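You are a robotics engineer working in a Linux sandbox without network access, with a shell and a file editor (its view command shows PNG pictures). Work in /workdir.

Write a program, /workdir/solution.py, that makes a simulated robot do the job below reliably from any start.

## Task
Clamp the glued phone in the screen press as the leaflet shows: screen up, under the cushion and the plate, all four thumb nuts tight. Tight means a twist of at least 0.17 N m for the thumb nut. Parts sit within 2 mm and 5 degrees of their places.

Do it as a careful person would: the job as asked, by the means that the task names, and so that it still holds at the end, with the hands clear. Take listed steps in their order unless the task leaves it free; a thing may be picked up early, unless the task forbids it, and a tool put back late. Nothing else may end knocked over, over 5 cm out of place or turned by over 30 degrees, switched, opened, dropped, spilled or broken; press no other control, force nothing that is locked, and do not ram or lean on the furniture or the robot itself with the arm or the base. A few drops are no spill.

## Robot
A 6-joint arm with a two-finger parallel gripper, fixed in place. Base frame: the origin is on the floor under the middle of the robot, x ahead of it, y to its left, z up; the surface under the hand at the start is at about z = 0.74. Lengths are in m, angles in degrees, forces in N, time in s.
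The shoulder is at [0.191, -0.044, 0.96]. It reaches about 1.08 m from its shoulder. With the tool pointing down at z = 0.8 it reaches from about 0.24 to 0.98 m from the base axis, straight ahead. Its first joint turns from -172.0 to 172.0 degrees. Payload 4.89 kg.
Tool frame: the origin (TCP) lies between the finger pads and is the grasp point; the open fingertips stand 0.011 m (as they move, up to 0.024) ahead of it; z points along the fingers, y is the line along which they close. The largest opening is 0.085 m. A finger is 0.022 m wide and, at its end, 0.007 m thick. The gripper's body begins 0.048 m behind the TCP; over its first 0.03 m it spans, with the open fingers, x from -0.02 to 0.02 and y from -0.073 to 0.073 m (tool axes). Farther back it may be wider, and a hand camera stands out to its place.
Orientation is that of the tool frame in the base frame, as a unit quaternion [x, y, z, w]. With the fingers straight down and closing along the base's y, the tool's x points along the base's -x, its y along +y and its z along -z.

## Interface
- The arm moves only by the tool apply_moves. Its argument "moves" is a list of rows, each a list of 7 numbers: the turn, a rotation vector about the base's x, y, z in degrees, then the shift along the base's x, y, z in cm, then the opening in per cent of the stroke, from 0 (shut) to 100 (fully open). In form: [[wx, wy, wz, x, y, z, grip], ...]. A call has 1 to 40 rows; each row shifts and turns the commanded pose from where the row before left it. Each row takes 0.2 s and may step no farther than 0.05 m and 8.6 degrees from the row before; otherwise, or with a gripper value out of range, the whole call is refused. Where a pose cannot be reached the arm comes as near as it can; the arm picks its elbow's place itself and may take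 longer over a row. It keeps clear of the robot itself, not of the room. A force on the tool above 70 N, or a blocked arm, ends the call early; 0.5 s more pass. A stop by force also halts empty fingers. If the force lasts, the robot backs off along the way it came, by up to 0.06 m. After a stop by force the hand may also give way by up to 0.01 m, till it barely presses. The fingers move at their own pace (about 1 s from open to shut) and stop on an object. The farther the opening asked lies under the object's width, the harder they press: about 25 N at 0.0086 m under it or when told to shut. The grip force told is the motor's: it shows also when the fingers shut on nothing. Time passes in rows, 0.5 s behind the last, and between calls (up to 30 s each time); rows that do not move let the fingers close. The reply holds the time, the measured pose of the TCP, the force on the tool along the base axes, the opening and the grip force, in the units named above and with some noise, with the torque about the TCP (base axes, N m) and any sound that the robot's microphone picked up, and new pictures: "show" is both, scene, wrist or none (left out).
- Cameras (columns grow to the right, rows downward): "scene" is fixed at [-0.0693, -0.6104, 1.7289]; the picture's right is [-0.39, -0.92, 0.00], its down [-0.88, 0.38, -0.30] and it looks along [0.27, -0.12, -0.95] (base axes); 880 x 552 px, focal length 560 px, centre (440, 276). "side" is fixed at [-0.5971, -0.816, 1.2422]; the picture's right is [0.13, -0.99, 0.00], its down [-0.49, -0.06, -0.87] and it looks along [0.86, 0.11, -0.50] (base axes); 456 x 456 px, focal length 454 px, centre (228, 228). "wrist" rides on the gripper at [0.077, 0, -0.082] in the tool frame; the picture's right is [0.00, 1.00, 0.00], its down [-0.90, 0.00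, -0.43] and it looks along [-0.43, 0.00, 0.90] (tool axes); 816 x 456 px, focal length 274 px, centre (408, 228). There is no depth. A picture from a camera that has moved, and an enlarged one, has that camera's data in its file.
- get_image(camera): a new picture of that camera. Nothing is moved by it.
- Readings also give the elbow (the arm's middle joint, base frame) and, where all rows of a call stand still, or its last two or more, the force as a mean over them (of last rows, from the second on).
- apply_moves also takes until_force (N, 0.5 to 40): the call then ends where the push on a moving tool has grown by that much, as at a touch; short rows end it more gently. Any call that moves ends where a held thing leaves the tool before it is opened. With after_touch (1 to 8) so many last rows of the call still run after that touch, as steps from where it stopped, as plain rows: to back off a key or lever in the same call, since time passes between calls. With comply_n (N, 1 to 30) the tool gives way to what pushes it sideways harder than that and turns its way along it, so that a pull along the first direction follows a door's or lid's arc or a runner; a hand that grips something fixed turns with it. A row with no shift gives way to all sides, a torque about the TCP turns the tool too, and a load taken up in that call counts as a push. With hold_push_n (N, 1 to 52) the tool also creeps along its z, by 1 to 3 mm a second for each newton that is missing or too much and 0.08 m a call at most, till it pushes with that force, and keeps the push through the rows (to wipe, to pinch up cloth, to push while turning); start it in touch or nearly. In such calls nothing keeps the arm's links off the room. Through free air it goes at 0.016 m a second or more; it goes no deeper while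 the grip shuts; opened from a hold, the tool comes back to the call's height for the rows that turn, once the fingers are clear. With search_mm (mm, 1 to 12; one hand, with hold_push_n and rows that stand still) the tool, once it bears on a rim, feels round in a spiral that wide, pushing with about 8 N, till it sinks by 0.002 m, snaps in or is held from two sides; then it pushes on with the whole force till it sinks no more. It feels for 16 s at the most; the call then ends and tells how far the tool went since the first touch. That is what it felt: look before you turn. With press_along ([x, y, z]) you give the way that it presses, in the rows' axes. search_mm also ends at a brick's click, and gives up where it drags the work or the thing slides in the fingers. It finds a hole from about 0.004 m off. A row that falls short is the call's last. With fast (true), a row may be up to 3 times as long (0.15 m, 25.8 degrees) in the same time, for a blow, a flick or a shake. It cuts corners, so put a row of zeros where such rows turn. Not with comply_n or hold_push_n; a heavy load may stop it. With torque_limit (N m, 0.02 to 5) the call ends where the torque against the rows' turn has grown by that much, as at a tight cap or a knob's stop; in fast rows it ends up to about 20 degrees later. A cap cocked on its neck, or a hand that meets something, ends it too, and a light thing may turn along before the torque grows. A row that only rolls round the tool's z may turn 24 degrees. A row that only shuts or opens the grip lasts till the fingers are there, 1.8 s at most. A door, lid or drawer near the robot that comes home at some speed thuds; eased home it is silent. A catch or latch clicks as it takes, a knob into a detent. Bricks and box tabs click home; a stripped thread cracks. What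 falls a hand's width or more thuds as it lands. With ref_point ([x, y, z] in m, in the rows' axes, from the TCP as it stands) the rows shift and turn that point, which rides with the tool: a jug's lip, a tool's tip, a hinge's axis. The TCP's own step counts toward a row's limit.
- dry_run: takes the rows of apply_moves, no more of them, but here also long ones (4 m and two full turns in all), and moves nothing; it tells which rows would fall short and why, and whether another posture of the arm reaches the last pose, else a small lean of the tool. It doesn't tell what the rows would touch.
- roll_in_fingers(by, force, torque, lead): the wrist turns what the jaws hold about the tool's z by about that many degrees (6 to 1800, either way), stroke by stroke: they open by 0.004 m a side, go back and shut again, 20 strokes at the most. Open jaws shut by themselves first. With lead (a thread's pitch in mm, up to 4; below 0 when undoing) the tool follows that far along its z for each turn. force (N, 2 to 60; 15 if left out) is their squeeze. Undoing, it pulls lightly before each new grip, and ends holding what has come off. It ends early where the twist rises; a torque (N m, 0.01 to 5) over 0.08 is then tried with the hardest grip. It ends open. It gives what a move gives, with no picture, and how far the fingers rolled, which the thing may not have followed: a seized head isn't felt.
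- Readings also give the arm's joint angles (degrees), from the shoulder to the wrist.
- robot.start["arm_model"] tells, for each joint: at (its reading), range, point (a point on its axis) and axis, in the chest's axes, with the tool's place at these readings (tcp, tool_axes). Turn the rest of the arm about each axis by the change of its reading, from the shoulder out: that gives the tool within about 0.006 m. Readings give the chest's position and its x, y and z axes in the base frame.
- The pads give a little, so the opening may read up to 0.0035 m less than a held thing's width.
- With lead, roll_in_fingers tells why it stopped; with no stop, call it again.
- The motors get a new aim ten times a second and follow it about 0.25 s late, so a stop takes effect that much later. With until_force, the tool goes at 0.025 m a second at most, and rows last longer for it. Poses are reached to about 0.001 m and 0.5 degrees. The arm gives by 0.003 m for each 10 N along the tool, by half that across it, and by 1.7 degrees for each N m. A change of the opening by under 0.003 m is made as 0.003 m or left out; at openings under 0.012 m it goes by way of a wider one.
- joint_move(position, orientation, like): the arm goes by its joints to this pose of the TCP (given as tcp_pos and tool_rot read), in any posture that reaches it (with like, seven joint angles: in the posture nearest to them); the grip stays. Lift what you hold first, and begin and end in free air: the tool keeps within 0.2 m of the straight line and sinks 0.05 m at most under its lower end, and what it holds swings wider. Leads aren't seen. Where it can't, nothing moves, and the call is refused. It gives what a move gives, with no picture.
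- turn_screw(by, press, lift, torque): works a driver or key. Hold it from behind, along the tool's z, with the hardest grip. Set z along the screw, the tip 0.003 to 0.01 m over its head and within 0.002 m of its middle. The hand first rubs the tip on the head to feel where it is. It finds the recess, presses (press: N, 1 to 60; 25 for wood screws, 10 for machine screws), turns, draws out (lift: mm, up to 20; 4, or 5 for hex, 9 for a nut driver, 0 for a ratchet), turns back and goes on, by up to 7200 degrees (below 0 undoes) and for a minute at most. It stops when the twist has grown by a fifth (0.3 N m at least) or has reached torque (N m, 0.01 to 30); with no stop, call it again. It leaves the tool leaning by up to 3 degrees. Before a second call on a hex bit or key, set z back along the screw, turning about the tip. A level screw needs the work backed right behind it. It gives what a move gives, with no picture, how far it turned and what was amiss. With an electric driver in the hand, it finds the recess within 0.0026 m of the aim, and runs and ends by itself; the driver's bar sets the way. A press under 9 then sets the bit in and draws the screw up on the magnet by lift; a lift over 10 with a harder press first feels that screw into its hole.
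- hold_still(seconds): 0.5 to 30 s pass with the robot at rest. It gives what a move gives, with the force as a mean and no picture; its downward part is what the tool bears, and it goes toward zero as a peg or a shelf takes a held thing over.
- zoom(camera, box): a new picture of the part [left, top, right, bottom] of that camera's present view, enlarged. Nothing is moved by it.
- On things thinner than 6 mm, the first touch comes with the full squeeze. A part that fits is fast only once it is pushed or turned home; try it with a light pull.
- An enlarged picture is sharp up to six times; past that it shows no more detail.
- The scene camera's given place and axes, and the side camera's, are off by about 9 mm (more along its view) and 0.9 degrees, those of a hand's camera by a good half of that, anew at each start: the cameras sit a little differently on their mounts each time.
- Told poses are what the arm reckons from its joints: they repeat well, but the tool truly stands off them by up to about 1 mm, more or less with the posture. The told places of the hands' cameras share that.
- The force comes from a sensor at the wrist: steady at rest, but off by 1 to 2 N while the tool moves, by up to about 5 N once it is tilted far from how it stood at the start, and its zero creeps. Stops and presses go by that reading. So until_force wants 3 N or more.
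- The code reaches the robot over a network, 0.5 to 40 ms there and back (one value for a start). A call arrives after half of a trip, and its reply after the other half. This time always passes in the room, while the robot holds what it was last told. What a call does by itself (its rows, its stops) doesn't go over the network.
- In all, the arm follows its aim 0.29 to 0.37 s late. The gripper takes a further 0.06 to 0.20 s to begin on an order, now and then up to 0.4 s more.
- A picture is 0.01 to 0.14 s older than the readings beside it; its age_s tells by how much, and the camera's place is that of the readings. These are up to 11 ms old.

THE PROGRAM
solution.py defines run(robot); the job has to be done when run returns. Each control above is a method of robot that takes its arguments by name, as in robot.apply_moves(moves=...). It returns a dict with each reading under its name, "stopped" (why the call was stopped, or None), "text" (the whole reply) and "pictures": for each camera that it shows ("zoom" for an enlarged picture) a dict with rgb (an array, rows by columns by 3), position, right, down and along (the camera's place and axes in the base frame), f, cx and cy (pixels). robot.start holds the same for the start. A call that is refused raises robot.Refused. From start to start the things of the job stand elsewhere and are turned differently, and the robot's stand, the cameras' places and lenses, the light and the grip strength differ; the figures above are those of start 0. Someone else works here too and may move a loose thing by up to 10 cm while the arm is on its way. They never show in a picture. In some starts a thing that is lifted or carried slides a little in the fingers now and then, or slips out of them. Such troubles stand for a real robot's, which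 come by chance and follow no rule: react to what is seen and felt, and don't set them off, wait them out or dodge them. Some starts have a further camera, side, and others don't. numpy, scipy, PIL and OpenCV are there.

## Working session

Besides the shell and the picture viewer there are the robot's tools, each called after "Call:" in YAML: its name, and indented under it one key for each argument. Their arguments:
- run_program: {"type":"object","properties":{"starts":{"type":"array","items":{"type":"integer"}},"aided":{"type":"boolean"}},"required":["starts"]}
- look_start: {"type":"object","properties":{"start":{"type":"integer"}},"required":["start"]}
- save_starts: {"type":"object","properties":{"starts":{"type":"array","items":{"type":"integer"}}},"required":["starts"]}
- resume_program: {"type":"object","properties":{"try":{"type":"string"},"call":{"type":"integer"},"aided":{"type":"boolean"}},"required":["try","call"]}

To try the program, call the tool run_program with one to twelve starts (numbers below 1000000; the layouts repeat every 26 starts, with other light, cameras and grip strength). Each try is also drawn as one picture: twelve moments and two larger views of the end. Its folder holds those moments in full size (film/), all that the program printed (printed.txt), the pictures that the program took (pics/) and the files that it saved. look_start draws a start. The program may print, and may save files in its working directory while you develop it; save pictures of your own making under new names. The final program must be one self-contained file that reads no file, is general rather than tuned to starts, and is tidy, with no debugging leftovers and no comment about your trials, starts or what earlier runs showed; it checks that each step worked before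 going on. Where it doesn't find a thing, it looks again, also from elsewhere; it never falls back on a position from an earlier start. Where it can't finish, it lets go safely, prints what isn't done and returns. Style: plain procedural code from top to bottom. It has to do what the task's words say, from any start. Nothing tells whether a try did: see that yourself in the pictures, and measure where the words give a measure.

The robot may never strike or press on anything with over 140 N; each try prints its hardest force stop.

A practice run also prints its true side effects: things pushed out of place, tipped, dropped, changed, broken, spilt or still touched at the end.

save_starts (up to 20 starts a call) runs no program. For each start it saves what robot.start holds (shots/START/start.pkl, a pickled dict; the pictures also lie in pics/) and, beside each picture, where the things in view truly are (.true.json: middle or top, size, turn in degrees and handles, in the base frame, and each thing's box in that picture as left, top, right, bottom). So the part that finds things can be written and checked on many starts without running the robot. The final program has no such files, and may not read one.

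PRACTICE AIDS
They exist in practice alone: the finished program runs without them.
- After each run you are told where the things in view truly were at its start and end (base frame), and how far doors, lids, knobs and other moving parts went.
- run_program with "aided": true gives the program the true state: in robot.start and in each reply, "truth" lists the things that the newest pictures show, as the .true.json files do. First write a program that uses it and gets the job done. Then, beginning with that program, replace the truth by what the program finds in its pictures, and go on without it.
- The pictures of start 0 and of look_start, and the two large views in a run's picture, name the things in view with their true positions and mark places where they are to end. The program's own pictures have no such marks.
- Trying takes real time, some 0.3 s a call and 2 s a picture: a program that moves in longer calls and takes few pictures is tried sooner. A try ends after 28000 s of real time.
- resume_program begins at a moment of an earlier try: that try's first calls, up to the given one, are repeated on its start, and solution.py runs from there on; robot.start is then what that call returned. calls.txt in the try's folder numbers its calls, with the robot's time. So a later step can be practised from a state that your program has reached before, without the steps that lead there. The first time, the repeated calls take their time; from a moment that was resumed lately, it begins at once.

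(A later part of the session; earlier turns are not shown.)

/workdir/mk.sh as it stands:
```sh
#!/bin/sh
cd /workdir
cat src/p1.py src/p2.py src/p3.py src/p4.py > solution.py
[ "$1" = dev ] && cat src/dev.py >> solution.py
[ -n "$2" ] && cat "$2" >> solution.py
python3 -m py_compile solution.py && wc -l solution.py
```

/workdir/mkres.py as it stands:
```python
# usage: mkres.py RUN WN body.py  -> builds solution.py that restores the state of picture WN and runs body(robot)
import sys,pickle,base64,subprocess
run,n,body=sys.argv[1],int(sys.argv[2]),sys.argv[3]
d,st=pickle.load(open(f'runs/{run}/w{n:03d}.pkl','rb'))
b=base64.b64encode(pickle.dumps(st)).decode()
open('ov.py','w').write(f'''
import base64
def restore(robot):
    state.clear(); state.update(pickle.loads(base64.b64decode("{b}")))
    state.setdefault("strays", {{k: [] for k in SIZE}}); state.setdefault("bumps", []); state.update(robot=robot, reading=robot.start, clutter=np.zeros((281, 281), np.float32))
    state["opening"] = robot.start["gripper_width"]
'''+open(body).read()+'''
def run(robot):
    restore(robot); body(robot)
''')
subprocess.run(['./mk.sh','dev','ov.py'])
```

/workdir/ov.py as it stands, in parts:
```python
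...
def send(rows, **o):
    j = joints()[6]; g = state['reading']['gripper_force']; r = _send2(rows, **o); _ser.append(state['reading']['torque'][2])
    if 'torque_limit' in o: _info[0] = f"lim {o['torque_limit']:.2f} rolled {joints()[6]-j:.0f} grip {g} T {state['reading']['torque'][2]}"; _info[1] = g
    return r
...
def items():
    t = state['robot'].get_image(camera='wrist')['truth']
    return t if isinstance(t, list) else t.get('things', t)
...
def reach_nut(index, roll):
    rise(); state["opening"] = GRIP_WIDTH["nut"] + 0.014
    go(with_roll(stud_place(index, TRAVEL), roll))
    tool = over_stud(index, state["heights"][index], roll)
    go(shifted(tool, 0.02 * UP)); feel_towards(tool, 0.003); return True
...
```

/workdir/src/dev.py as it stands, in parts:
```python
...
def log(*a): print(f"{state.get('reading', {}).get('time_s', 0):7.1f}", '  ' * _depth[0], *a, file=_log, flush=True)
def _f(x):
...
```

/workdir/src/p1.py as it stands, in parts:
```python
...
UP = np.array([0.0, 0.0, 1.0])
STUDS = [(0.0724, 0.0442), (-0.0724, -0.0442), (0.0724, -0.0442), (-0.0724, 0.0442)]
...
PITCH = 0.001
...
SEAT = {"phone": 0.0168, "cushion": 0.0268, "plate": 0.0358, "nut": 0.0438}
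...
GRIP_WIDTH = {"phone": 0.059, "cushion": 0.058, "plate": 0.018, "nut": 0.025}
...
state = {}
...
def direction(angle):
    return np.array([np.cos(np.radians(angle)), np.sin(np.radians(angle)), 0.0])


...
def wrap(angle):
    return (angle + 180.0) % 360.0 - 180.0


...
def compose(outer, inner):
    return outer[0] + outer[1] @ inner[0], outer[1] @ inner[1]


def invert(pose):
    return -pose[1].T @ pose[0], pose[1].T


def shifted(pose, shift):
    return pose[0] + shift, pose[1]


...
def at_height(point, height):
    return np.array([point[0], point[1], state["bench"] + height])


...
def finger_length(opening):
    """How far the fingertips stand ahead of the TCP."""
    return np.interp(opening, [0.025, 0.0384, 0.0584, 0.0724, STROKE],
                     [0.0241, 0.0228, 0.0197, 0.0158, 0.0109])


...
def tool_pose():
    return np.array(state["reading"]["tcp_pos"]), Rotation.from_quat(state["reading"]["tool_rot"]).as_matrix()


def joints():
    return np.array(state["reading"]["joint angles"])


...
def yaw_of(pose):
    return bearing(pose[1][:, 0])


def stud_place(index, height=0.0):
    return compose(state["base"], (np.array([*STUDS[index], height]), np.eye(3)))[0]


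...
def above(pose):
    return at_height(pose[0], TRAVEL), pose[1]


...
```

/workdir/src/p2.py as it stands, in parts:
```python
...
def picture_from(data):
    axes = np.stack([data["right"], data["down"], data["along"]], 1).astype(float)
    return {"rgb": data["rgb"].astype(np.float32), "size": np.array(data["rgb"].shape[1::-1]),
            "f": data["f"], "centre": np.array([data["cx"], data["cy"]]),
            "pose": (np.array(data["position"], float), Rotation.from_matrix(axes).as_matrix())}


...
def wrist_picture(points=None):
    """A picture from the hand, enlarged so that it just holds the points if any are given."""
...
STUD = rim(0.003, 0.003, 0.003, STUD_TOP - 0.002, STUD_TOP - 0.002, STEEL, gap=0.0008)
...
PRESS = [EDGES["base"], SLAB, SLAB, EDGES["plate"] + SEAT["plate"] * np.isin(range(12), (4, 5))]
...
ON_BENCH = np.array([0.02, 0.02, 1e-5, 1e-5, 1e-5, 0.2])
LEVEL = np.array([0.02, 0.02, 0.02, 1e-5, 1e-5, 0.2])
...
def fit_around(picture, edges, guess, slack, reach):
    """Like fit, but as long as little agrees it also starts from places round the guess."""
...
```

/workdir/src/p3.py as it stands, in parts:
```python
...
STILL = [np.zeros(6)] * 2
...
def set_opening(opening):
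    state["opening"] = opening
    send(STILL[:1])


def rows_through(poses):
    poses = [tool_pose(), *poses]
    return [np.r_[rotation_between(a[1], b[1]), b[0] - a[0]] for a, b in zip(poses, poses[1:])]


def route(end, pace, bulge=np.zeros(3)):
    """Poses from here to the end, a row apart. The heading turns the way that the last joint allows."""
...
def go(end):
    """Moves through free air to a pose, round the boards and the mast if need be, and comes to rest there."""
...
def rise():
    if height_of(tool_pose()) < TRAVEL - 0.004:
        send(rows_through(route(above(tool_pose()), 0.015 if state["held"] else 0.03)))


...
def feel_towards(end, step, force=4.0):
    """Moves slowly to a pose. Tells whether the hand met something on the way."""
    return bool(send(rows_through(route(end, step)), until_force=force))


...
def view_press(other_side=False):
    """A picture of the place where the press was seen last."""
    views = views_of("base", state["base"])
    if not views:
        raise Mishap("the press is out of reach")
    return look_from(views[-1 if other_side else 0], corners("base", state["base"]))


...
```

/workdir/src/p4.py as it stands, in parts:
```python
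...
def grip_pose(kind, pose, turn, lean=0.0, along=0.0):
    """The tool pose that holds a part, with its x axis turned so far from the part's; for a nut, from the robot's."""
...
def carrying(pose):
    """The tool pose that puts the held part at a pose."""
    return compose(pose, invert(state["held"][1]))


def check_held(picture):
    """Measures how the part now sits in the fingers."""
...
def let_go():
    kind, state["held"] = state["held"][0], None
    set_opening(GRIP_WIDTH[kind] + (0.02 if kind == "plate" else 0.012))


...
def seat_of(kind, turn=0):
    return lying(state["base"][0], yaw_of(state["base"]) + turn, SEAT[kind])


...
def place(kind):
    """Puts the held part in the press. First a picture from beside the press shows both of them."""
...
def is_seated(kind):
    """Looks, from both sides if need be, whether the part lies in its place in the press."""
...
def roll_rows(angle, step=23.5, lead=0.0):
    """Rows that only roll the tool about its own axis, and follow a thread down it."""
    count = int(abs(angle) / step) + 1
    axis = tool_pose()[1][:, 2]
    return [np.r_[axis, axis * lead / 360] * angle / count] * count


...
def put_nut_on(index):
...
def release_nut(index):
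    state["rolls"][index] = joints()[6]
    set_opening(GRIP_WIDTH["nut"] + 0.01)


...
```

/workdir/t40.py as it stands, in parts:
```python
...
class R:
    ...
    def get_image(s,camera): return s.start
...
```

```bash
cd /workdir && cp final_0610.py solution.py; grep -E "TRUE|SIDE|TF|TH|bench" runs/046_start313/log.txt | sed -e "s/'size.*'yaw'/yaw/" | cut -c1-150; grep -m1 TRUE runs/046_start313/log.txt
```

```text
  760.9  TRUE {'name': 'press base', 'centre': [0.111, -0.689, 0.767], yaw: 65.0, 'tilt': 0, 'foot_top_z': [0.74, 0.793]}
  760.9  TRUE {'name': 'glued phone', 'centre': [0.111, -0.689, 0.762], yaw: -115.0, 'tilt': 0, 'foot_top_z': [0.757, 0.767]}
  760.9  TRUE {'name': 'press cushion', 'centre': [0.111, -0.689, 0.771], yaw: -115.0, 'tilt': 0, 'foot_top_z': [0.767, 0.776]}
  760.9  TRUE {'name': 'press plate', 'centre': [0.112, -0.69, 0.792], yaw: -115.0, 'tilt': 0, 'foot_top_z': [0.776, 0.808]}
  760.9  TRUE {'name': 'thumb nut', 'centre': [0.121, -0.772, 0.792], yaw: -28.0, 'tilt': 0, 'foot_top_z': [0.784, 0.799]}
  760.9  TRUE {'name': 'thumb nut', 'centre': [0.041, -0.735, 0.792], yaw: 140.0, 'tilt': 0, 'foot_top_z': [0.784, 0.799]}
  760.9  TRUE {'name': 'thumb nut', 'centre': [0.182, -0.642, 0.792], yaw: -27.0, 'tilt': 0, 'foot_top_z': [0.784, 0.799]}
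  760.9  TRUE {'name': 'thumb nut', 'centre': [0.102, -0.605, 0.792], yaw: -42.0, 'tilt': 0, 'foot_top_z': [0.784, 0.799]}
  760.9  bench 0.74015
  770.1  SIDE 0 1
  779.5  SIDE 3 2
  803.9  TH 0 0.35   [   44    28    27  -140] grip 0 16 23 32 35 27 24 18 9 14 9
  820.8  TH 1 0.36   [   44    29    27  -140] grip 0 32 25 22 16 12 9 5 15 30 36
  840.5  TH 2 0.38   [   44    29    28  -140] grip 0 38 22 31 11 21 15 5 -2 10 22
  857.6  TH 3 0.33   [   44    29    28  -138] grip 0 24 33 33 26 27 18 17 10 4 10
  874.7  TH 0 0.43   [   45    29    28  -138] grip 0 5 18 33 43 35 30 26 22 16 9
  891.9  TH 1 0.37   [   45    30    28  -138] grip 0 37 29 25 20 15 11 6 6 16 30
  912.3  TH 2 0.33   [   45    30    30  -138] grip 0 31 33 19 12 25 18 13 9 4 15
  929.7  TH 3 0.38   [   45    30    30  -137] grip 0 15 30 38 30 25 27 17 16 9 1
  934.9  TRUE {'name': 'press base', 'centre': [0.111, -0.689, 0.767], yaw: 65.0, 'tilt': 0, 'foot_top_z': [0.74, 0.793]}
  934.9  TRUE {'name': 'glued phone', 'centre': [0.111, -0.689, 0.762], yaw: -116.0, 'tilt': 0, 'foot_top_z': [0.757, 0.767]}
  934.9  TRUE {'name': 'press cushion', 'centre': [0.111, -0.689, 0.771], yaw: -115.0, 'tilt': 0, 'foot_top_z': [0.767, 0.776]}
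  934.9  TRUE {'name': 'press plate', 'centre': [0.112, -0.69, 0.792], yaw: -115.0, 'tilt': 0, 'foot_top_z': [0.776, 0.808]}
  934.9  TRUE {'name': 'thumb nut', 'centre': [0.12, -0.772, 0.792], yaw: -30.0, 'tilt': 0, 'foot_top_z': [0.784, 0.799]}
  934.9  TRUE {'name': 'thumb nut', 'centre': [0.041, -0.735, 0.792], yaw: 137.0, 'tilt': 0, 'foot_top_z': [0.784, 0.799]}
  934.9  TRUE {'name': 'thumb nut', 'centre': [0.182, -0.642, 0.792], yaw: -30.0, 'tilt': 0, 'foot_top_z': [0.784, 0.799]}
  934.9  TRUE {'name': 'thumb nut', 'centre': [0.102, -0.605, 0.792], yaw: -45.0, 'tilt': 0, 'foot_top_z': [0.784, 0.799]}
  949.9  TF 0        [   47    30    30  -137]
  965.0  TF 1        [   47    32    30  -137]
  980.5  TF 2        [   47    32    32  -137]
  995.3  TF 3        [   47    32    32  -134]
 1012.2  TH 0 0.40   [   48    32    32  -134] grip 0 8 3 19 24 40 33 29 22 19 15
 1030.8  TH 1 0.39   [   48    33    32  -134] grip 0 30 39 21 31 24 20 14 9 8 15
 1047.7  TH 2 0.35   [   48    33    33  -134] grip 0 12 26 35 35 30 23 20 15 8 -1
 1064.8  TH 3 0.34   [   48    33    33  -133] grip 0 4 14 28 34 32 30 26 21 12 9
 1070.0  TRUE {'name': 'press base', 'centre': [0.111, -0.689, 0.767], yaw: 65.0, 'tilt': 0, 'foot_top_z': [0.74, 0.793]}
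 1070.0  TRUE {'name': 'glued phone', 'centre': [0.111, -0.689, 0.762], yaw: -116.0, 'tilt': 0, 'foot_top_z': [0.757, 0.767]}
 1070.0  TRUE {'name': 'press cushion', 'centre': [0.112, -0.689, 0.771], yaw: -115.0, 'tilt': 0, 'foot_top_z': [0.767, 0.776]}
 1070.0  TRUE {'name': 'press plate', 'centre': [0.112, -0.69, 0.792], yaw: -115.0, 'tilt': 0, 'foot_top_z': [0.776, 0.808]}
 1070.0  TRUE {'name': 'thumb nut', 'centre': [0.12, -0.772, 0.792], yaw: -33.0, 'tilt': 0, 'foot_top_z': [0.784, 0.799]}
 1070.0  TRUE {'name': 'thumb nut', 'centre': [0.041, -0.735, 0.792], yaw: 133.0, 'tilt': 0, 'foot_top_z': [0.784, 0.799]}
 1070.0  TRUE {'name': 'thumb nut', 'centre': [0.182, -0.642, 0.792], yaw: -33.0, 'tilt': 0, 'foot_top_z': [0.784, 0.799]}
 1070.0  TRUE {'name': 'thumb nut', 'centre': [0.102, -0.605, 0.792], yaw: -48.0, 'tilt': 0, 'foot_top_z': [0.784, 0.799]}
 1084.9  TF 0        [   49    33    33  -133]
 1100.2  TF 1        [   49    63    33  -133]
 1115.9  TF 2        [   49    63    62  -133]
 1130.8  TF 3        [   49    63    62  -104]
 1148.0  TH 0 0.02   [   79    63    62  -104] grip 0 0 0 0 0 2 1 2 0 0 2
 1165.1  TH 1 0.05   [   79    92    62  -104] grip 0 3 2 4 3 4 3 3 2 5 3
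 1182.3  TH 2 0.02   [   79    92    91  -104] grip 0 2 1 1 2 1 1 -1 2 2 0
 1199.5  TH 3 0.04   [   79    92    91   -74] grip 0 4 2 3 2 2 3 4 3 1 2
 1204.7  TRUE {'name': 'press base', 'centre': [0.111, -0.689, 0.767], yaw: 65.0, 'tilt': 0, 'foot_top_z': [0.74, 0.793]}
 1204.7  TRUE {'name': 'glued phone', 'centre': [0.111, -0.689, 0.762], yaw: -116.0, 'tilt': 0, 'foot_top_z': [0.757, 0.767]}
 1204.7  TRUE {'name': 'press cushion', 'centre': [0.111, -0.689, 0.771], yaw: -115.0, 'tilt': 0, 'foot_top_z': [0.767, 0.776]}
 1204.7  TRUE {'name': 'press plate', 'centre': [0.111, -0.689, 0.792], yaw: -115.0, 'tilt': 0, 'foot_top_z': [0.776, 0.808]}
 1204.7  TRUE {'name': 'thumb nut', 'centre': [0.12, -0.772, 0.791], yaw: -92.0, 'tilt': 0, 'foot_top_z': [0.784, 0.799]}
 1204.7  TRUE {'name': 'thumb nut', 'centre': [0.041, -0.735, 0.791], yaw: 74.0, 'tilt': 0, 'foot_top_z': [0.784, 0.799]}
 1204.7  TRUE {'name': 'thumb nut', 'centre': [0.182, -0.642, 0.791], yaw: -91.0, 'tilt': 0, 'foot_top_z': [0.784, 0.799]}
 1204.7  TRUE {'name': 'thumb nut', 'centre': [0.102, -0.605, 0.792], yaw: -79.0, 'tilt': 0, 'foot_top_z': [0.784, 0.799]}
  760.9  TRUE {'name': 'press base', 'centre': [0.111, -0.689, 0.767], 'size': [0.18, 0.112, 0.053], 'yaw': 65.0, 'tilt': 0, 'foot_top_z': [0.74, 0.793]}
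```

View /workdir/runs/046_start313/w001.jpg

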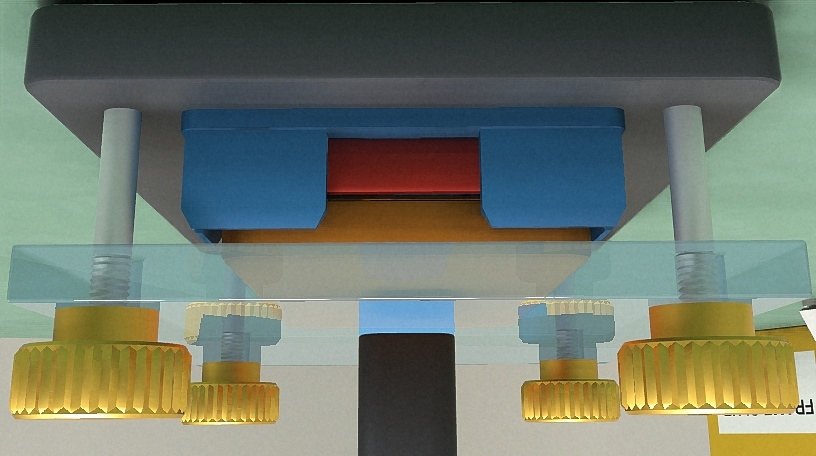

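View /workdir/runs/046_start313/w002.jpg

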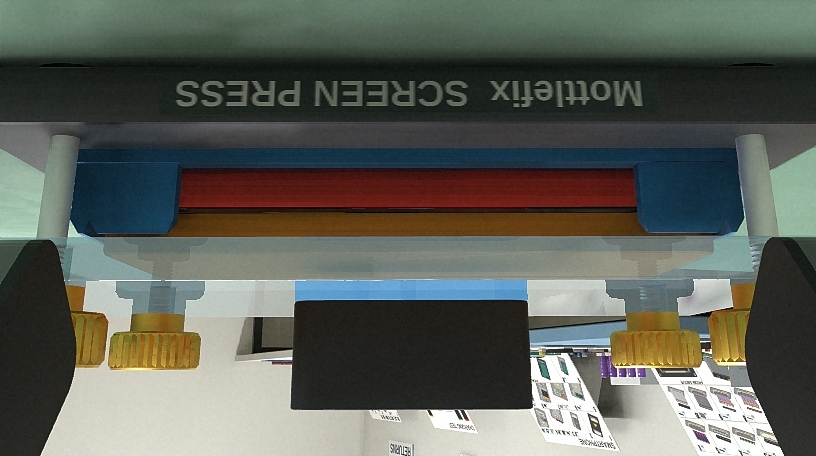

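```bash
cd /workdir; grep -n -A16 "place plate" runs/042_start157/log.txt | cut -c1-170; awk '$2>160 && $2<185' runs/042_start157/calls.txt
```

```text
140:  185.0    place plate
141-  188.3      go (0.2568,-0.7561,0.8451 y65.0 t0.0) miss [-0.1 -0.5  0.4] 0.25 3.3s j7 30 cl 0.130
142-  188.3      fit w20 e208 s0.002 share 0.94 d [-0.8  0.2  0.3] [0.2 0.1 0.1] (0.2568,-0.7572,0.8105 y65.2 t0.3)
143-  188.3      held (-0.0012,-0.0002,0.0350 y-0.1 t0.2) w 0.018
144-  188.3      fit w20 e190 s1e-05 share 0.79 d [ 0.5  1.2 -0. ] [-0.  -0.  -0.1] (0.1108,-0.6879,0.7401 y64.9 t0.0)
145-  188.3      lower_onto (0.1116,-0.6888,0.7759 y65.0 t0.0) 0.053
146-  190.9        go (0.1121,-0.6878,0.8451 y64.9 t0.2) miss [-0.1  0.2 -0.3] 0.45 2.6s j7 18 cl 0.051
147-  192.6        send 5 {'until_force': 4.0} (0.1124,-0.6875,0.8326 y65.0 t0.2) F [0.4, 0.0, -2.1] w 0.018 
148-  198.1        send 26 {'until_force': 4.0} (0.1122,-0.6877,0.8116 y65.0 t0.2) F [0.3, -0.6, -0.8] w 0.018 stopped in row 25: the force on the tool changed by as much
149-  198.1      <- True
150-  199.5    is_seated plate
151-  202.0      go (0.1116,-0.6888,0.8451 y65.0 t0.0) miss [-0.4 -0.3  0.5] 0.43 1.4s j7 18 cl 0.052
152-  202.0      fit w21 e208 s1e-05 share 0.99 d [ 1.2 -0.6  0. ] [ 0.  0. -0.] (0.1126,-0.6880,0.7402 y65.0 t0.0)
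153-  202.0      fit w21 e208 s0.003 share 0.99 d [0.  0.  0.2] [ 0.2 -0.  -0. ] (0.1126,-0.6880,0.7761 y65.0 t0.2)
154-  202.0    <- True
155-  202.0  put_nut_on 0
156-  202.0    look_at_press
74 163.5 s apply_moves
75 166.4 s apply_moves
76 167.8 s apply_moves
77 168.9 s apply_moves
78 170.3 s apply_moves
79 170.4 s zoom
80 173.7 s apply_moves
81 173.7 s get_image
82 176.0 s apply_moves
83 177.4 s apply_moves
84 177.5 s zoom
85 181.7 s apply_moves
86 183.2 s apply_moves
```

```bash
cd /workdir && awk '$2>187 && $2<191' runs/042_start157/calls.txt; cat > body.py <<'EOF'
def tr():
    t = state['reading'].get('truth') or []
    t = t if isinstance(t, list) else t.get('things', t)
    return [(it['name'][6:], it['centre'], it['yaw']) for it in t if it['name'] in ('press base', 'press plate')]
def level():
    send(STILL * 2); f = state['reading']['contact_force']
    return f"{1000 * (tool_pose()[0][2] + 0.0003 * (f[2] - zero[0]) - 0.81):.2f} (Fz {f[2] - zero[0]:.1f} F {f[:2]})"
zero = [0]
def wiggle(size, push):
    here = tool_pose()
    send(STILL * 2 + rows_through([shifted(here, size * min(1, a / 90, (540 - a) / 90) * direction(a)) for a in range(30, 541, 30)]), hold_push_n=push)
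def body(robot):
    state['opening'] = 0.0
    check_held(wrist_picture())
    seat = seat_of('plate', 0)
    if abs(wrap(yaw_of(carrying(seat)) - yaw_of(tool_pose()))) > 90: seat = seat_of('plate', 180)
    tool = carrying(seat); go(above(tool)); feel_towards(shifted(tool, 0.005 * UP), 0.002)
    send(STILL * 2); zero[0] = state['reading']['contact_force'][2]
    for dx, dy in ((0, 0), (0, 1), (0, -1), (0, 2), (0, -2), (1.5, 0), (-1.5, 0), (2.5, 0), (-2.5, 0), (0, -1.5), (1.5, -1.5)):
        t = shifted(tool, seat[1] @ [dx / 1000, dy / 1000, 0])
        send(rows_through([shifted(t, 0.004 * UP)]) + STILL)
        feel_towards(shifted(t, -0.004 * UP), 0.001)
        send(STILL * 3, hold_push_n=6)
        a = level(); p = tr()
        wiggle(0.0015, 6)
        log('EXP', dx, dy, a, '->', level(), p, tr()[1:])
        send(rows_through([shifted(tool_pose(), 0.006 * UP)]))
EOF
python3 mkres.py 042_start157 20 body.py
```

```text
88 188.3 s apply_moves
89 188.3 s get_image
90 190.9 s apply_moves
1774 solution.py
```

Call:
resume_program:
  try: "042_start157"
  call: 88
  aided: true

```text
start 157: the program ran to its end; ended at 352 s after 81 calls; force stops 0; side effects: press plate is still touched; picture: runs/047_start157/film.png
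truly, at the start (base frame, m): press base middle [0.111, -0.688, 0.767], turned 65.0 degrees; glued phone middle [-0.06, -0.835, 0.745], turned -102.0 degrees; press cushion middle [0.095, -0.94, 0.744], turned -154.0 degrees; press plate middle [0.221, -0.475, 0.756], turned 173.0 degrees; thumb nut middle [0.181, -0.821, 0.747], turned 16.0 degrees; thumb nut middle [0.341, -0.713, 0.747], turned -130.0 degrees; thumb nut middle [0.27, -0.819, 0.747], turned 62.0 degrees; thumb nut middle [0.312, -0.852, 0.747], turned 48.0 degrees
truly, at the end (base frame, m): press base middle [0.112, -0.688, 0.767], turned 65.0 degrees; glued phone middle [0.112, -0.688, 0.762], turned -115.0 degrees; press cushion middle [0.111, -0.688, 0.771], turned -115.0 degrees; press plate middle [0.113, -0.688, 0.793], turned -115.0 degrees; thumb nut middle [0.181, -0.821, 0.747], turned 16.0 degrees; thumb nut middle [0.341, -0.713, 0.747], turned -130.0 degrees; thumb nut middle [0.27, -0.819, 0.747], turned 62.0 degrees; thumb nut middle [0.312, -0.852, 0.747], turned 48.0 degrees; new keypad middle [0.451, -0.437, 0.757], turned -135.0 degrees; leaflet middle [0.361, -1.043, 0.873], turned -139.0 degrees; small parts mat middle [0.481, -0.466, 0.746], turned -135.0 degrees; new screen middle [0.511, -0.496, 0.756], turned -135.0 degrees
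```

```bash
cd /workdir && cp final_0610.py solution.py; grep EXP runs/047_start157/log.txt | tr -d "'" | cut -c1-230
```

```text
  209.9  EXP 0 0 3.44 (Fz 5.8 F [0.4, 1.6]) -> 3.08 (Fz 5.6 F [-0.1, 0.4]) [(base, [0.111, -0.688, 0.767], 65.0), (plate, [0.112, -0.688, 0.792], -115.0)] [(plate, [0.112, -0.688, 0.792], -115.0)]
  224.3  EXP 0 1 2.89 (Fz 5.3 F [1.1, -0.6]) -> 2.81 (Fz 5.7 F [-0.2, 0.1]) [(base, [0.111, -0.688, 0.767], 65.0), (plate, [0.111, -0.688, 0.792], -115.0)] [(plate, [0.112, -0.688, 0.792], -115.0)]
  238.2  EXP 0 -1 2.72 (Fz 5.4 F [-0.3, 0.9]) -> 2.66 (Fz 5.2 F [0.0, 1.0]) [(base, [0.111, -0.688, 0.767], 65.0), (plate, [0.112, -0.688, 0.792], -115.0)] [(plate, [0.112, -0.688, 0.792], -115.0)]
  252.6  EXP 0 2 3.11 (Fz 4.7 F [1.1, -0.2]) -> 2.81 (Fz 4.7 F [-0.1, 0.2]) [(base, [0.111, -0.688, 0.767], 65.0), (plate, [0.111, -0.687, 0.792], -115.0)] [(plate, [0.111, -0.687, 0.792], -115.0)]
  266.2  EXP 0 -2 2.93 (Fz 4.1 F [-3.5, 1.9]) -> 3.43 (Fz 6.1 F [-2.5, 5.3]) [(base, [0.111, -0.688, 0.767], 65.0), (plate, [0.112, -0.689, 0.792], -115.0)] [(plate, [0.112, -0.688, 0.792], -115.0)]
  280.2  EXP 1.5 0 3.42 (Fz 6.4 F [-1.6, -2.9]) -> 2.72 (Fz 5.4 F [-1.4, -2.1]) [(base, [0.111, -0.688, 0.767], 65.0), (plate, [0.113, -0.688, 0.792], -115.0)] [(plate, [0.113, -0.688, 0.792], -115.0)]
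  295.0  EXP -1.5 0 2.66 (Fz 5.2 F [0.5, 2.0]) -> 2.60 (Fz 5.0 F [0.0, 1.2]) [(base, [0.112, -0.688, 0.767], 65.0), (plate, [0.112, -0.689, 0.792], -115.0)] [(plate, [0.112, -0.689, 0.792], -115.0)]
  308.8  EXP 2.5 0 3.18 (Fz 6.6 F [-2.2, -4.3]) -> 3.84 (Fz 8.8 F [0.3, -5.0]) [(base, [0.112, -0.688, 0.767], 65.0), (plate, [0.113, -0.688, 0.792], -115.0)] [(plate, [0.112, -0.688, 0.792], -115.0)]
  323.1  EXP -2.5 0 2.96 (Fz 6.2 F [2.0, 5.2]) -> 2.95 (Fz 6.5 F [0.9, 4.9]) [(base, [0.112, -0.688, 0.767], 65.0), (plate, [0.112, -0.689, 0.792], -115.0)] [(plate, [0.112, -0.689, 0.792], -115.0)]
  336.7  EXP 0 -1.5 3.32 (Fz 6.4 F [-2.5, 5.2]) -> 3.40 (Fz 7.0 F [-2.0, 3.8]) [(base, [0.112, -0.688, 0.767], 65.0), (plate, [0.112, -0.689, 0.792], -115.0)] [(plate, [0.112, -0.689, 0.792], -115.0)]
  350.6  EXP 1.5 -1.5 3.88 (Fz 4.6 F [-5.7, 2.7]) -> 3.47 (Fz 5.9 F [-5.5, 3.2]) [(base, [0.112, -0.688, 0.767], 65.0), (plate, [0.113, -0.688, 0.793], -115.0)] [(plate, [0.113, -0.688, 0.792], -115.0)]
```

```bash
cd /workdir && cat > xlib5.py <<'EOF'
ALL_STUDS = np.vstack([STUD + np.r_[x, y, np.zeros(10)] for x, y in STUDS])
def offset():
    picture = view_press()
    plate, s1 = fit_around(picture, PRESS[3], state['base'], ON_BENCH, 0.004)
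    studs, s2 = fit_around(picture, ALL_STUDS, plate, ON_BENCH, 0.0025)
    d = compose(invert(studs), plate)
    return f"off {1000*d[0][0]:.2f} {1000*d[0][1]:.2f} yaw {yaw_of(d):.2f} ({s1:.2f} {s2:.2f})"
def probe(tool):
    rise(); state['opening'] = 0.0
    top = (at_height(tool[0], SEAT['plate'] + 0.032 + finger_length(0.0)), tool[1])
    go(shifted(top, 0.02 * UP)); set_opening(0.0); go(shifted(top, 0.004 * UP)); z0 = state['reading']['contact_force'][2]
    feel_towards(shifted(top, -0.005 * UP), 0.0005); send(STILL * 2); f = state['reading']['contact_force'][2] - z0
    r = f"z {1000 * (tool_pose()[0][2] - top[0][2]):.2f} F {f:.1f} h {1000 * (tool_pose()[0][2] - top[0][2] + 0.0003 * f):.2f}"
    rise(); return r
EOF
cat xlib5.py > body.py; cat >> body.py <<'EOF'
def body(robot):
    state['opening'] = 0.0
    check_held(wrist_picture())
    seat = seat_of('plate', 0)
    if abs(wrap(yaw_of(carrying(seat)) - yaw_of(tool_pose()))) > 90: seat = seat_of('plate', 180)
    tool = carrying(seat); go(above(tool)); feel_towards(shifted(tool, 0.005 * UP), 0.002)
    held = state['held']
    for dx, dy in ((0, 0.8), (0, -0.5), (0, -1), (0, -1.5), (0, -2), (0, 0.8), (0, 2.2), (0, 3), (1.5, 0.8), (2.5, 0.8), (-1.7, 0.8), (-2.7, 0.8), (1.5, -1)):
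        t = shifted(tool, seat[1] @ [dx / 1000, dy / 1000, 0])
        send(rows_through([shifted(t, 0.004 * UP)]) + STILL); f = state['reading']['contact_force']
        feel_towards(shifted(t, -0.004 * UP), 0.001)
        let_go(); o = offset(); p = probe(tool)
        log('EXP', dx, dy, f, o, p)
        state['opening'] = 0.04; go(above(tool)); go(shifted(tool, seat[1] @ [0, 0.0008, 0])); set_opening(0.0); state['held'] = held
        send(rows_through([shifted(tool_pose(), 0.005 * UP)]))
EOF
python3 mkres.py 042_start157 20 body.py
```

```text
1776 solution.py
```

Call:
resume_program:
  try: "042_start157"
  call: 88

```text
start 157: the program ran to its end; ended at 483 s after 211 calls; force stops 0; side effects: press plate is still touched; picture: runs/048_start157/film.png
truly, at the start (base frame, m): press base middle [0.111, -0.688, 0.767], turned 65.0 degrees; glued phone middle [-0.06, -0.835, 0.745], turned -102.0 degrees; press cushion middle [0.095, -0.94, 0.744], turned -154.0 degrees; press plate middle [0.221, -0.475, 0.756], turned 173.0 degrees; thumb nut middle [0.181, -0.821, 0.747], turned 16.0 degrees; thumb nut middle [0.341, -0.713, 0.747], turned -130.0 degrees; thumb nut middle [0.27, -0.819, 0.747], turned 62.0 degrees; thumb nut middle [0.312, -0.852, 0.747], turned 48.0 degrees
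truly, at the end (base frame, m): press base middle [0.111, -0.688, 0.767], turned 65.0 degrees; glued phone middle [0.112, -0.688, 0.762], turned -115.0 degrees; press cushion middle [0.111, -0.688, 0.771], turned -115.0 degrees; press plate middle [0.112, -0.688, 0.796], turned -115.0 degrees; thumb nut middle [0.181, -0.821, 0.747], turned 16.0 degrees; thumb nut middle [0.341, -0.713, 0.747], turned -130.0 degrees; thumb nut middle [0.27, -0.819, 0.747], turned 62.0 degrees; thumb nut middle [0.312, -0.852, 0.747], turned 48.0 degrees; leaflet middle [0.361, -1.043, 0.873], turned -139.0 degrees; new keypad middle [0.451, -0.437, 0.757], turned -135.0 degrees; small parts mat middle [0.481, -0.466, 0.746], turned -135.0 degrees; new screen middle [0.511, -0.496, 0.756], turned -135.0 degrees
```

```bash
cd /workdir && cp final_0610.py solution.py; grep EXP runs/048_start157/log.txt | tr -d "'" | cut -c1-230
```

```text
  211.6  EXP 0 0.8 [0.4, 0.1, -1.9] off 0.67 -0.33 yaw -0.03 (0.97 0.59) z -0.15 F 1.5 h 0.30
  234.2  EXP 0 -0.5 [-2.3, 1.2, -1.5] off 0.02 -0.45 yaw 0.45 (0.94 0.65) z -0.15 F 0.8 h 0.09
  256.2  EXP 0 -1 [-1.7, 0.2, -2.7] off -0.22 -0.28 yaw 0.38 (0.99 0.61) z -0.15 F 0.4 h -0.03
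  278.3  EXP 0 -1.5 [-3.2, -0.1, -2.4] off -0.24 -0.29 yaw 0.26 (0.99 0.57) z -0.05 F 0.3 h 0.04
  300.1  EXP 0 -2 [-3.7, 2.3, -1.9] off -0.69 -0.43 yaw 0.34 (1.00 0.64) z -0.25 F 0.6 h -0.07
  321.5  EXP 0 0.8 [1.6, 3.2, -0.9] off -0.03 1.47 yaw 0.61 (0.99 0.55) z -0.15 F 0.6 h 0.03
  343.5  EXP 0 2.2 [2.3, -1.6, -1.9] off -0.09 -0.34 yaw -0.49 (1.00 0.57) z -0.25 F 0.6 h -0.07
  366.1  EXP 0 3 [3.0, 0.2, -2.4] off -0.42 0.41 yaw -0.28 (0.99 0.56) z -0.15 F 0.1 h -0.12
  388.7  EXP 1.5 0.8 [-0.5, -2.6, -3.0] off 1.20 1.55 yaw 0.72 (0.96 0.55) z -0.15 F 0.8 h 0.09
  410.2  EXP 2.5 0.8 [-3.0, -4.6, -2.6] off 1.34 -0.14 yaw -0.54 (1.00 0.55) z -0.15 F 0.5 h 0.00
  433.0  EXP -1.7 0.8 [1.3, 0.9, -2.6] off -0.50 -0.39 yaw -0.15 (0.96 0.55) z -0.25 F 0.2 h -0.19
  455.1  EXP -2.7 0.8 [1.4, 6.5, -0.2] off -0.43 -0.08 yaw -0.15 (0.99 0.61) z -0.05 F 0.2 h 0.01
  477.1  EXP 1.5 -1 [-2.1, -0.1, -2.9] off 0.56 -0.35 yaw 0.20 (0.99 0.61) z -0.15 F 0.7 h 0.06
```

```bash
cd /workdir && awk '$2>160 && $2<200 {printf "%s:%s:%s  ", $1,$2,$4}' runs/045_start313/calls.txt; echo; awk '$2>150 && $2<230 {printf "%s:%s:%s  ", $1,$2,$4}' runs/045_start311/calls.txt; echo; grep -A9 "place plate" runs/039_start157/log.txt | cut -c1-170; grep -E "torque_limit" runs/039_start157/log.txt | grep -n stopped | head -4 | cut -c1-170
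```

```text
80:161.1:apply_moves  81:164.3:apply_moves  82:164.3:get_image  83:167.2:apply_moves  84:168.7:apply_moves  85:173.9:apply_moves  86:175.1:apply_moves  87:176.2:apply_moves  88:178.1:apply_moves  89:178.1:zoom  90:179.6:apply_moves  91:179.6:zoom  92:182.2:apply_moves  93:182.2:get_image  94:182.4:zoom  95:183.8:apply_moves  96:185.3:apply_moves  97:185.3:zoom  98:188.4:apply_moves  99:189.9:apply_moves  100:191.7:apply_moves  101:196.7:apply_moves  102:196.7:zoom  103:196.8:zoom  104:198.5:apply_moves  
84:152.6:apply_moves  85:153.8:apply_moves  86:155.6:apply_moves  87:159.3:apply_moves  88:159.3:zoom  89:159.4:zoom  90:161.2:apply_moves  91:163.2:apply_moves  92:165.0:apply_moves  93:166.8:apply_moves  94:183.9:apply_moves  95:184.9:apply_moves  96:186.6:apply_moves  97:186.6:zoom  98:186.7:zoom  99:188.4:apply_moves  100:190.4:apply_moves  101:192.7:apply_moves  102:194.5:apply_moves  103:199.4:apply_moves  104:208.0:apply_moves  105:209.0:apply_moves  106:210.4:apply_moves  107:211.7:apply_moves  108:215.0:apply_moves  109:216.3:apply_moves  110:218.1:apply_moves  111:221.6:apply_moves  112:222.6:apply_moves  113:226.0:apply_moves  114:227.2:apply_moves  115:229.0:apply_moves  
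  185.2    place plate
  188.5      go (0.2554,-0.7574,0.8452 y64.6 t0.0) miss [ 0.4 -0.2 -0.3] 0.22 3.3s j7 30 cl 0.132
  188.5      fit w20 e208 s0.002 share 0.96 d [-1.1  0.5  0.4] [ 0.   0.3 -0.1] (0.2559,-0.7575,0.8110 y64.3 t0.5)
  188.5      held (-0.0004,-0.0005,0.0339 y0.1 t0.3) w 0.018
  188.5      fit w20 e190 s1e-05 share 0.83 d [ 0.4  1.3 -0. ] [ 0.  -0.  -0.3] (0.1102,-0.6872,0.7402 y64.2 t0.0)
  188.5      lower_onto (0.1112,-0.6881,0.7760 y64.6 t0.0) 0.053
  191.1        go (0.1117,-0.6880,0.8452 y64.7 t0.3) miss [0.3 0.8 0. ] 0.3 2.6s j7 18 cl 0.052
  192.9        send 5 {'until_force': 4.0} (0.1114,-0.6890,0.8309 y64.5 t0.5) F [0.2, 0.1, -2.2] w 0.018 
  198.3        send 26 {'until_force': 4.0} (0.1113,-0.6884,0.8106 y64.5 t0.1) F [-0.3, 0.0, -1.5] w 0.018 stopped in row 24: the force on the tool changed by as much as 
  198.3      <- True
6:  307.1      send 9 {'torque_limit': 0.15} (0.1027,-0.6052,0.8118 y118.7 t0.1) F [0.1, -0.4, -0.4] w 0.0245 stopped in row 8: the torque grew by the amount asked; the c
18:  526.1      send 9 {'torque_limit': 0.15} (0.1824,-0.6434,0.8114 y102.9 t0.3) F [-1.1, 0.3, 0.0] w 0.0245 stopped in row 8: the torque grew by the amount asked; the c
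25:  647.0    send 5 {'torque_limit': 0.16999999999999998} (0.1023,-0.6045,0.8116 y43.4 t0.3) F [0.2, 1.3, 0.5] w 0.0245 stopped in row 4: the torque grew by the amount a
27:  668.5    send 5 {'torque_limit': 0.13999999999999999} (0.1818,-0.6425,0.8119 y11.6 t0.3) F [0.5, 1.6, 0.4] w 0.0241 stopped in row 2: the torque grew by the amount a
```

```bash
cd /workdir && cat >> xlib5.py <<'EOF'
def probes():
    out = []
    for x, y, h in ((0, 0, 0.032), (0.056, 0, 0.008), (-0.056, 0, 0.008)):
        rise(); state['opening'] = 0.0
        at = compose(state['probe'], (np.array([x, y, 0]), np.eye(3)))[0]
        top = (at_height(at, SEAT['plate'] + h + finger_length(0.0)), state['axes'])
        go(above(top)); set_opening(0.0); go(shifted(top, 0.004 * UP))
        feel_towards(shifted(top, -0.005 * UP), 0.0005); send(STILL * 2)
        out.append(f"{1000 * (tool_pose()[0][2] - top[0][2]):.2f}/{state['reading']['contact_force'][2]:.1f}")
    rise(); return ' '.join(out)
def prepare(robot):
    state['mount'] = compose(invert(tool_pose()), picture_from(robot.get_image(camera='wrist')['pictures']['wrist'])['pose'])
    state['lens'] = {k: v for k, v in picture_from(robot.get_image(camera='wrist')['pictures']['wrist']).items() if k in ('size', 'f', 'centre')}
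    state['mount_error'] = np.zeros(6); state['probe'] = state['base']; state['axes'] = tool_pose()[1]
def offset():
    picture = view_press()
    plate, s1 = fit_around(picture, PRESS[3], state['base'], LEVEL, 0.007)
    studs, s2 = fit_around(picture, ALL_STUDS, plate, ON_BENCH, 0.0025)
    d = compose(invert(studs), plate)
    return f"off {1000*d[0][0]:.2f} {1000*d[0][1]:.2f} yaw {yaw_of(d):.2f} ({s1:.2f} {s2:.2f}) w{_n[0]}"
EOF
cat xlib5.py > body.py; cat >> body.py <<'EOF'
def body(robot):
    log('EXP', _f(tool_pose()), state['reading']['contact_force'], state['reading']['torque'])
    prepare(robot); tool = tool_pose(); held = state['held']
    let_go(); log('EXP as placed', offset(), probes())
    log('EXP again', offset(), probes())
    for dx, dy in ((0, 1), (0, 0), (0, -1)):
        state['opening'] = 0.04; go(above(tool)); go(tool); set_opening(0.0); state['held'] = held
        t = shifted(tool, state['base'][1] @ [dx / 1000, dy / 1000, 0])
        send(rows_through([shifted(tool, 0.003 * UP), shifted(t, 0.003 * UP)]) + STILL)
        feel_towards(shifted(t, -0.004 * UP), 0.001)
        let_go(); log('EXP', dx, dy, offset(), probes())
EOF
python3 mkres.py 042_start157 20 body.py
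```

```text
1792 solution.py
```

Call:
resume_program:
  try: "045_start313"
  call: 85

```text
start 313: the program ran to its end; ended at 351 s after 125 calls; force stops 0; side effects: none; picture: runs/049_start313/film.png
truly, at the start (base frame, m): press base middle [0.111, -0.688, 0.767], turned 65.0 degrees; glued phone middle [-0.06, -0.835, 0.745], turned -102.0 degrees; press cushion middle [0.095, -0.94, 0.744], turned -154.0 degrees; press plate middle [0.221, -0.475, 0.756], turned 173.0 degrees; thumb nut middle [0.181, -0.821, 0.747], turned 16.0 degrees; thumb nut middle [0.341, -0.713, 0.747], turned -130.0 degrees; thumb nut middle [0.27, -0.819, 0.747], turned 62.0 degrees; thumb nut middle [0.312, -0.852, 0.747], turned 48.0 degrees
truly, at the end (base frame, m): press base middle [0.111, -0.688, 0.767], turned 65.0 degrees; glued phone middle [0.111, -0.689, 0.762], turned -115.0 degrees; press cushion middle [0.112, -0.689, 0.771], turned -115.0 degrees; press plate middle [0.112, -0.689, 0.792], turned -115.0 degrees; thumb nut middle [0.181, -0.821, 0.747], turned 16.0 degrees; thumb nut middle [0.341, -0.713, 0.747], turned -130.0 degrees; thumb nut middle [0.27, -0.819, 0.747], turned 62.0 degrees; thumb nut middle [0.312, -0.852, 0.747], turned 48.0 degrees; leaflet middle [0.361, -1.043, 0.873], turned -139.0 degrees
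```

```bash
cd /workdir && cp final_0610.py solution.py; grep EXP runs/049_start313/log.txt | tr -d "'" | cut -c1-230
```

```text
  173.9  EXP (0.1113,-0.6896,0.8137 y65.0 t0.2) [0.0, -0.4, -1.4] [0.03, 0.0, -0.04]
  206.6  EXP as placed off -0.86 -0.04 yaw 0.19 (0.82 0.53) w1 0.35/0.9 0.45/0.8 0.65/0.7
  235.6  EXP again off -0.48 -0.06 yaw 0.22 (0.81 0.56) w2 0.45/1.4 0.45/1.6 0.45/0.3
  275.0  EXP 0 1 off -0.44 0.30 yaw 0.26 (0.80 0.50) w3 0.35/1.0 0.45/1.7 0.65/0.8
  313.7  EXP 0 0 off -0.50 -0.19 yaw 0.22 (0.82 0.56) w4 0.65/1.3 0.45/0.8 0.45/1.7
  351.4  EXP 0 -1 off -0.31 -0.26 yaw 0.23 (0.82 0.57) w5 0.35/1.2 0.55/1.5 0.55/1.1
```

```bash
cd /workdir && for r in runs/039_* runs/042_* runs/041_*; do n=$(awk '/run_down/{f=1} /turn_firm|twist|put_nut_on/{f=0} f && /stopped/ && /torque_limit/' $r/log.txt | wc -l); echo -n "$(basename $r):$n "; done; echo
cat xlib5.py > body.py; cat >> body.py <<'EOF'
def spin(angle, **o):
    """turn nut 0 by angle, returns rolled"""
    reach_nut(0, -150 if angle > 0 else 150); set_opening(GRIP_WIDTH['nut'] - 0.005); j = joints()[6]
    s = send(roll_rows(angle, 12, PITCH), **o); r = joints()[6] - j
    state['heights'][0] -= PITCH * r / 360; release_nut(0); rise(); return r, bool(s)
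def body(robot):
    state['opening'] = 0.0
    place('plate'); is_seated('plate'); state['done'].append('plate')
    put_nut_on(0); goal = state['heights'][0]
    seat = seat_of('plate'); tool = min([grip_pose('plate', seat, t) for t in (0, 180)], key=effort)
    for dx, dy in ((0, 3), (0, -3), (3, 0), (-3, 0), (3, 3), (-3, -3), (3, -3), (-3, 3), (0, 0), (0, -3), (0, 3)):
        spin(-360 * (goal + 0.0006 - state['heights'][0]) / PITCH)
        state['opening'] = 0.04; go(above(tool)); go(tool); set_opening(0.0)
        t = shifted(tool, seat[1] @ [dx / 1000, dy / 1000, 0])
        send(rows_through(route(t, 0.001)) + STILL); f = state['reading']['contact_force']
        set_opening(0.04); o = offset()
        r, s = spin(280, torque_limit=0.15)
        log('EXP', dx, dy, f, o, f"stop at {360 * (goal - state['heights'][0]) / PITCH:.0f} {s}", 'stud0', np.round(np.sign((stud_place(0) - seat[0]) @ seat[1])))
EOF
python3 mkres.py 042_start157 20 body.py
```

```text
039_start102:1 039_start156:0 039_start157:2 039_start164:0 039_start81:0 039_start82:0 039_start88:0 039_start89:0 039_start92:0 039_start95:0 039_start96:0 039_start99:0 042_start102:2 042_start156:2 042_start157:0 042_start164:1 042_start301:0 042_start302:0 042_start303:0 042_start304:0 042_start305:0 042_start306:0 042_start62:0 042_start99:0 041_start88:0 
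1799 solution.py
```

Call:
resume_program:
  try: "042_start157"
  call: 88

```text
start 157: the program ran to its end; ended at 840 s after 326 calls; force stops 0; side effects: none; picture: runs/050_start157/film.png
truly, at the start (base frame, m): press base middle [0.111, -0.688, 0.767], turned 65.0 degrees; glued phone middle [-0.06, -0.835, 0.745], turned -102.0 degrees; press cushion middle [0.095, -0.94, 0.744], turned -154.0 degrees; press plate middle [0.221, -0.475, 0.756], turned 173.0 degrees; thumb nut middle [0.181, -0.821, 0.747], turned 16.0 degrees; thumb nut middle [0.341, -0.713, 0.747], turned -130.0 degrees; thumb nut middle [0.27, -0.819, 0.747], turned 62.0 degrees; thumb nut middle [0.312, -0.852, 0.747], turned 48.0 degrees
truly, at the end (base frame, m): press base middle [0.112, -0.688, 0.767], turned 65.0 degrees; glued phone middle [0.112, -0.688, 0.762], turned -115.0 degrees; press cushion middle [0.112, -0.688, 0.771], turned -115.0 degrees; press plate middle [0.111, -0.689, 0.792], turned -115.0 degrees; thumb nut middle [0.181, -0.821, 0.747], turned 16.0 degrees; thumb nut middle [0.341, -0.713, 0.747], turned -130.0 degrees; thumb nut middle [0.27, -0.819, 0.747], turned 62.0 degrees; thumb nut middle [0.102, -0.605, 0.791], turned 164.0 degrees; new keypad middle [0.451, -0.437, 0.757], turned -135.0 degrees; small parts mat middle [0.481, -0.466, 0.746], turned -135.0 degrees; new screen middle [0.511, -0.496, 0.756], turned -135.0 degrees
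```

```bash
cd /workdir && cp final_0610.py solution.py; grep EXP runs/050_start157/log.txt | tr -d "'" | cut -c1-130
```

```text
  362.1  EXP 0 3 [1.2, -6.1, 1.4] off 0.05 0.93 yaw -0.06 (0.97 0.55) w10 stop at 64 False stud0 [ 1.  1. -1.]
  410.6  EXP 0 -3 [-8.3, 3.2, -0.4] off 1.01 -1.07 yaw -0.36 (0.97 0.59) w13 stop at 64 False stud0 [ 1.  1. -1.]
  459.1  EXP 3 0 [-3.8, -7.9, 0.7] off 1.46 -0.78 yaw -0.34 (0.96 0.52) w16 stop at 64 False stud0 [ 1.  1. -1.]
  504.4  EXP -3 0 [2.5, 4.8, 0.9] off -1.17 -0.25 yaw 0.27 (0.95 0.44) w19 stop at -85 True stud0 [ 1.  1. -1.]
  550.2  EXP 3 3 [2.8, -5.9, 0.6] off 1.00 0.28 yaw -0.34 (0.98 0.53) w22 stop at 63 False stud0 [ 1.  1. -1.]
  599.1  EXP -3 -3 [-5.5, 8.7, 0.9] off -0.10 -0.57 yaw 0.03 (0.97 0.50) w25 stop at 64 False stud0 [ 1.  1. -1.]
  649.7  EXP 3 -3 [-10.3, -1.4, -0.1] off 0.25 -0.49 yaw 0.09 (0.96 0.54) w28 stop at 64 False stud0 [ 1.  1. -1.]
  699.5  EXP -3 3 [7.9, 3.1, 2.9] off -0.31 0.48 yaw -0.32 (0.96 0.54) w31 stop at 64 False stud0 [ 1.  1. -1.]
  746.9  EXP 0 0 [-0.8, 0.9, 2.2] off -1.20 0.13 yaw 0.51 (0.96 0.46) w34 stop at 64 False stud0 [ 1.  1. -1.]
  793.4  EXP 0 -3 [-6.8, 7.4, 0.3] off -0.78 0.18 yaw 0.60 (0.96 0.46) w37 stop at -110 True stud0 [ 1.  1. -1.]
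  840.4  EXP 0 3 [4.4, -2.4, 0.3] off -0.87 0.43 yaw -0.24 (0.96 0.41) w40 stop at 64 False stud0 [ 1.  1. -1.]
```

```bash
cd /workdir
for r in runs/039_* runs/042_*; do echo -n "$(basename $r): "; grep " TW " $r/log.txt | head -16 | awk '{h="-"; for(i=1;i<=NF;i++){ if($i=="HIT")h="H"; if($i=="rolled")r=$(i+1)}; printf "%s%s%s", h, r, (NR%4?" ":" | ")}'; echo; done
```

```text
039_start102: H1 H13 H18 -30 | H0 H4 H2 -60 | H1 H14 H2 H6 | H5 H12 H23 H28 | 
039_start156: -30 -30 -30 -30 | -30 H2 -30 H25 | H11 H1 -60 H2 | H4 H2 -90 H1 | 
039_start157: H15 -30 H1 -30 | H1 -60 H1 -60 | H1 H50 H2 H58 | -60 H30 -60 H58 | 
039_start164: -30 -30 -30 -30 | -30 -30 -30 H28 | H34 -60 H3 H2 | H0 -90 H4 H12 | 
039_start81: -30 -30 -30 -30 | -30 H21 H26 H28 | H7 H12 H4 H18 | H0 H21 H0 H1 | 
039_start82: -30 -30 -30 -30 | -30 -30 -30 -30 | H19 H5 H7 H6 | H3 H2 H1 H2 | 
039_start88: 
039_start89: -30 -30 -30 -30 | -30 H22 -30 -30 | H6 H3 H16 H8 | H1 H0 H12 H1 | 
039_start92: -30 -30 -30 -30 | H27 H18 H29 -30 | H2 H17 H10 H5 | H10 H2 H1 H1 | 
039_start95: -30 -30 -30 -30 | -30 -30 H30 -30 | H31 H18 H3 H10 | H1 H1 H2 H0 | 
039_start96: -30 -30 -30 -30 | -30 H17 -30 -30 | H17 H8 H2 H23 | H0 H1 H1 H1 | 
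039_start99: -30 -30 -30 -30 | -30 -30 -30 -30 | -30 H12 -30 H28 | H25 H5 H5 H4 | 
042_start102: H0 H18 H8 -30 | H0 H2 H7 H55 | H2 -30 H3 H20 | H0 H36 H2 H3 | 
042_start156: H1 H25 H11 H22 | H1 -30 H3 H4 | H24 H6 H6 H1 | H2 H1 H3 H1 | 
042_start157: -30 -30 -30 -30 | -30 H28 -30 H28 | H5 H6 H5 H4 | 
042_start164: -30 -30 H23 H4 | H32 H17 H11 H1 | 
042_start301: -30 -30 -30 -30 | -30 H22 -30 -30 | H14 H3 H10 H2 | 
042_start302: -30 -30 -30 -30 | -30 H16 -30 -30 | H2 H9 H34 H2 | 
042_start303: -30 -30 -30 -30 | -30 H27 H29 H27 | H4 H6 H4 H10 | 
042_start304: -30 -30 -30 -30 | -30 H26 H28 -30 | H4 H4 H1 H8 | 
042_start305: -30 -30 -30 -30 | -30 H25 H24 -30 | H5 H8 H2 H10 | 
042_start306: -30 -30 -30 -30 | -30 -30 -30 -30 | H6 H7 H2 H5 | 
042_start62: -30 -30 -30 -30 | H25 H11 -30 -30 | H3 H10 H9 H5 | 
042_start99: -30 -30 -30 -30 | -30 -30 -30 -30 | H29 -30 -30 -30 | H5 H7 H14 H2 | 
```

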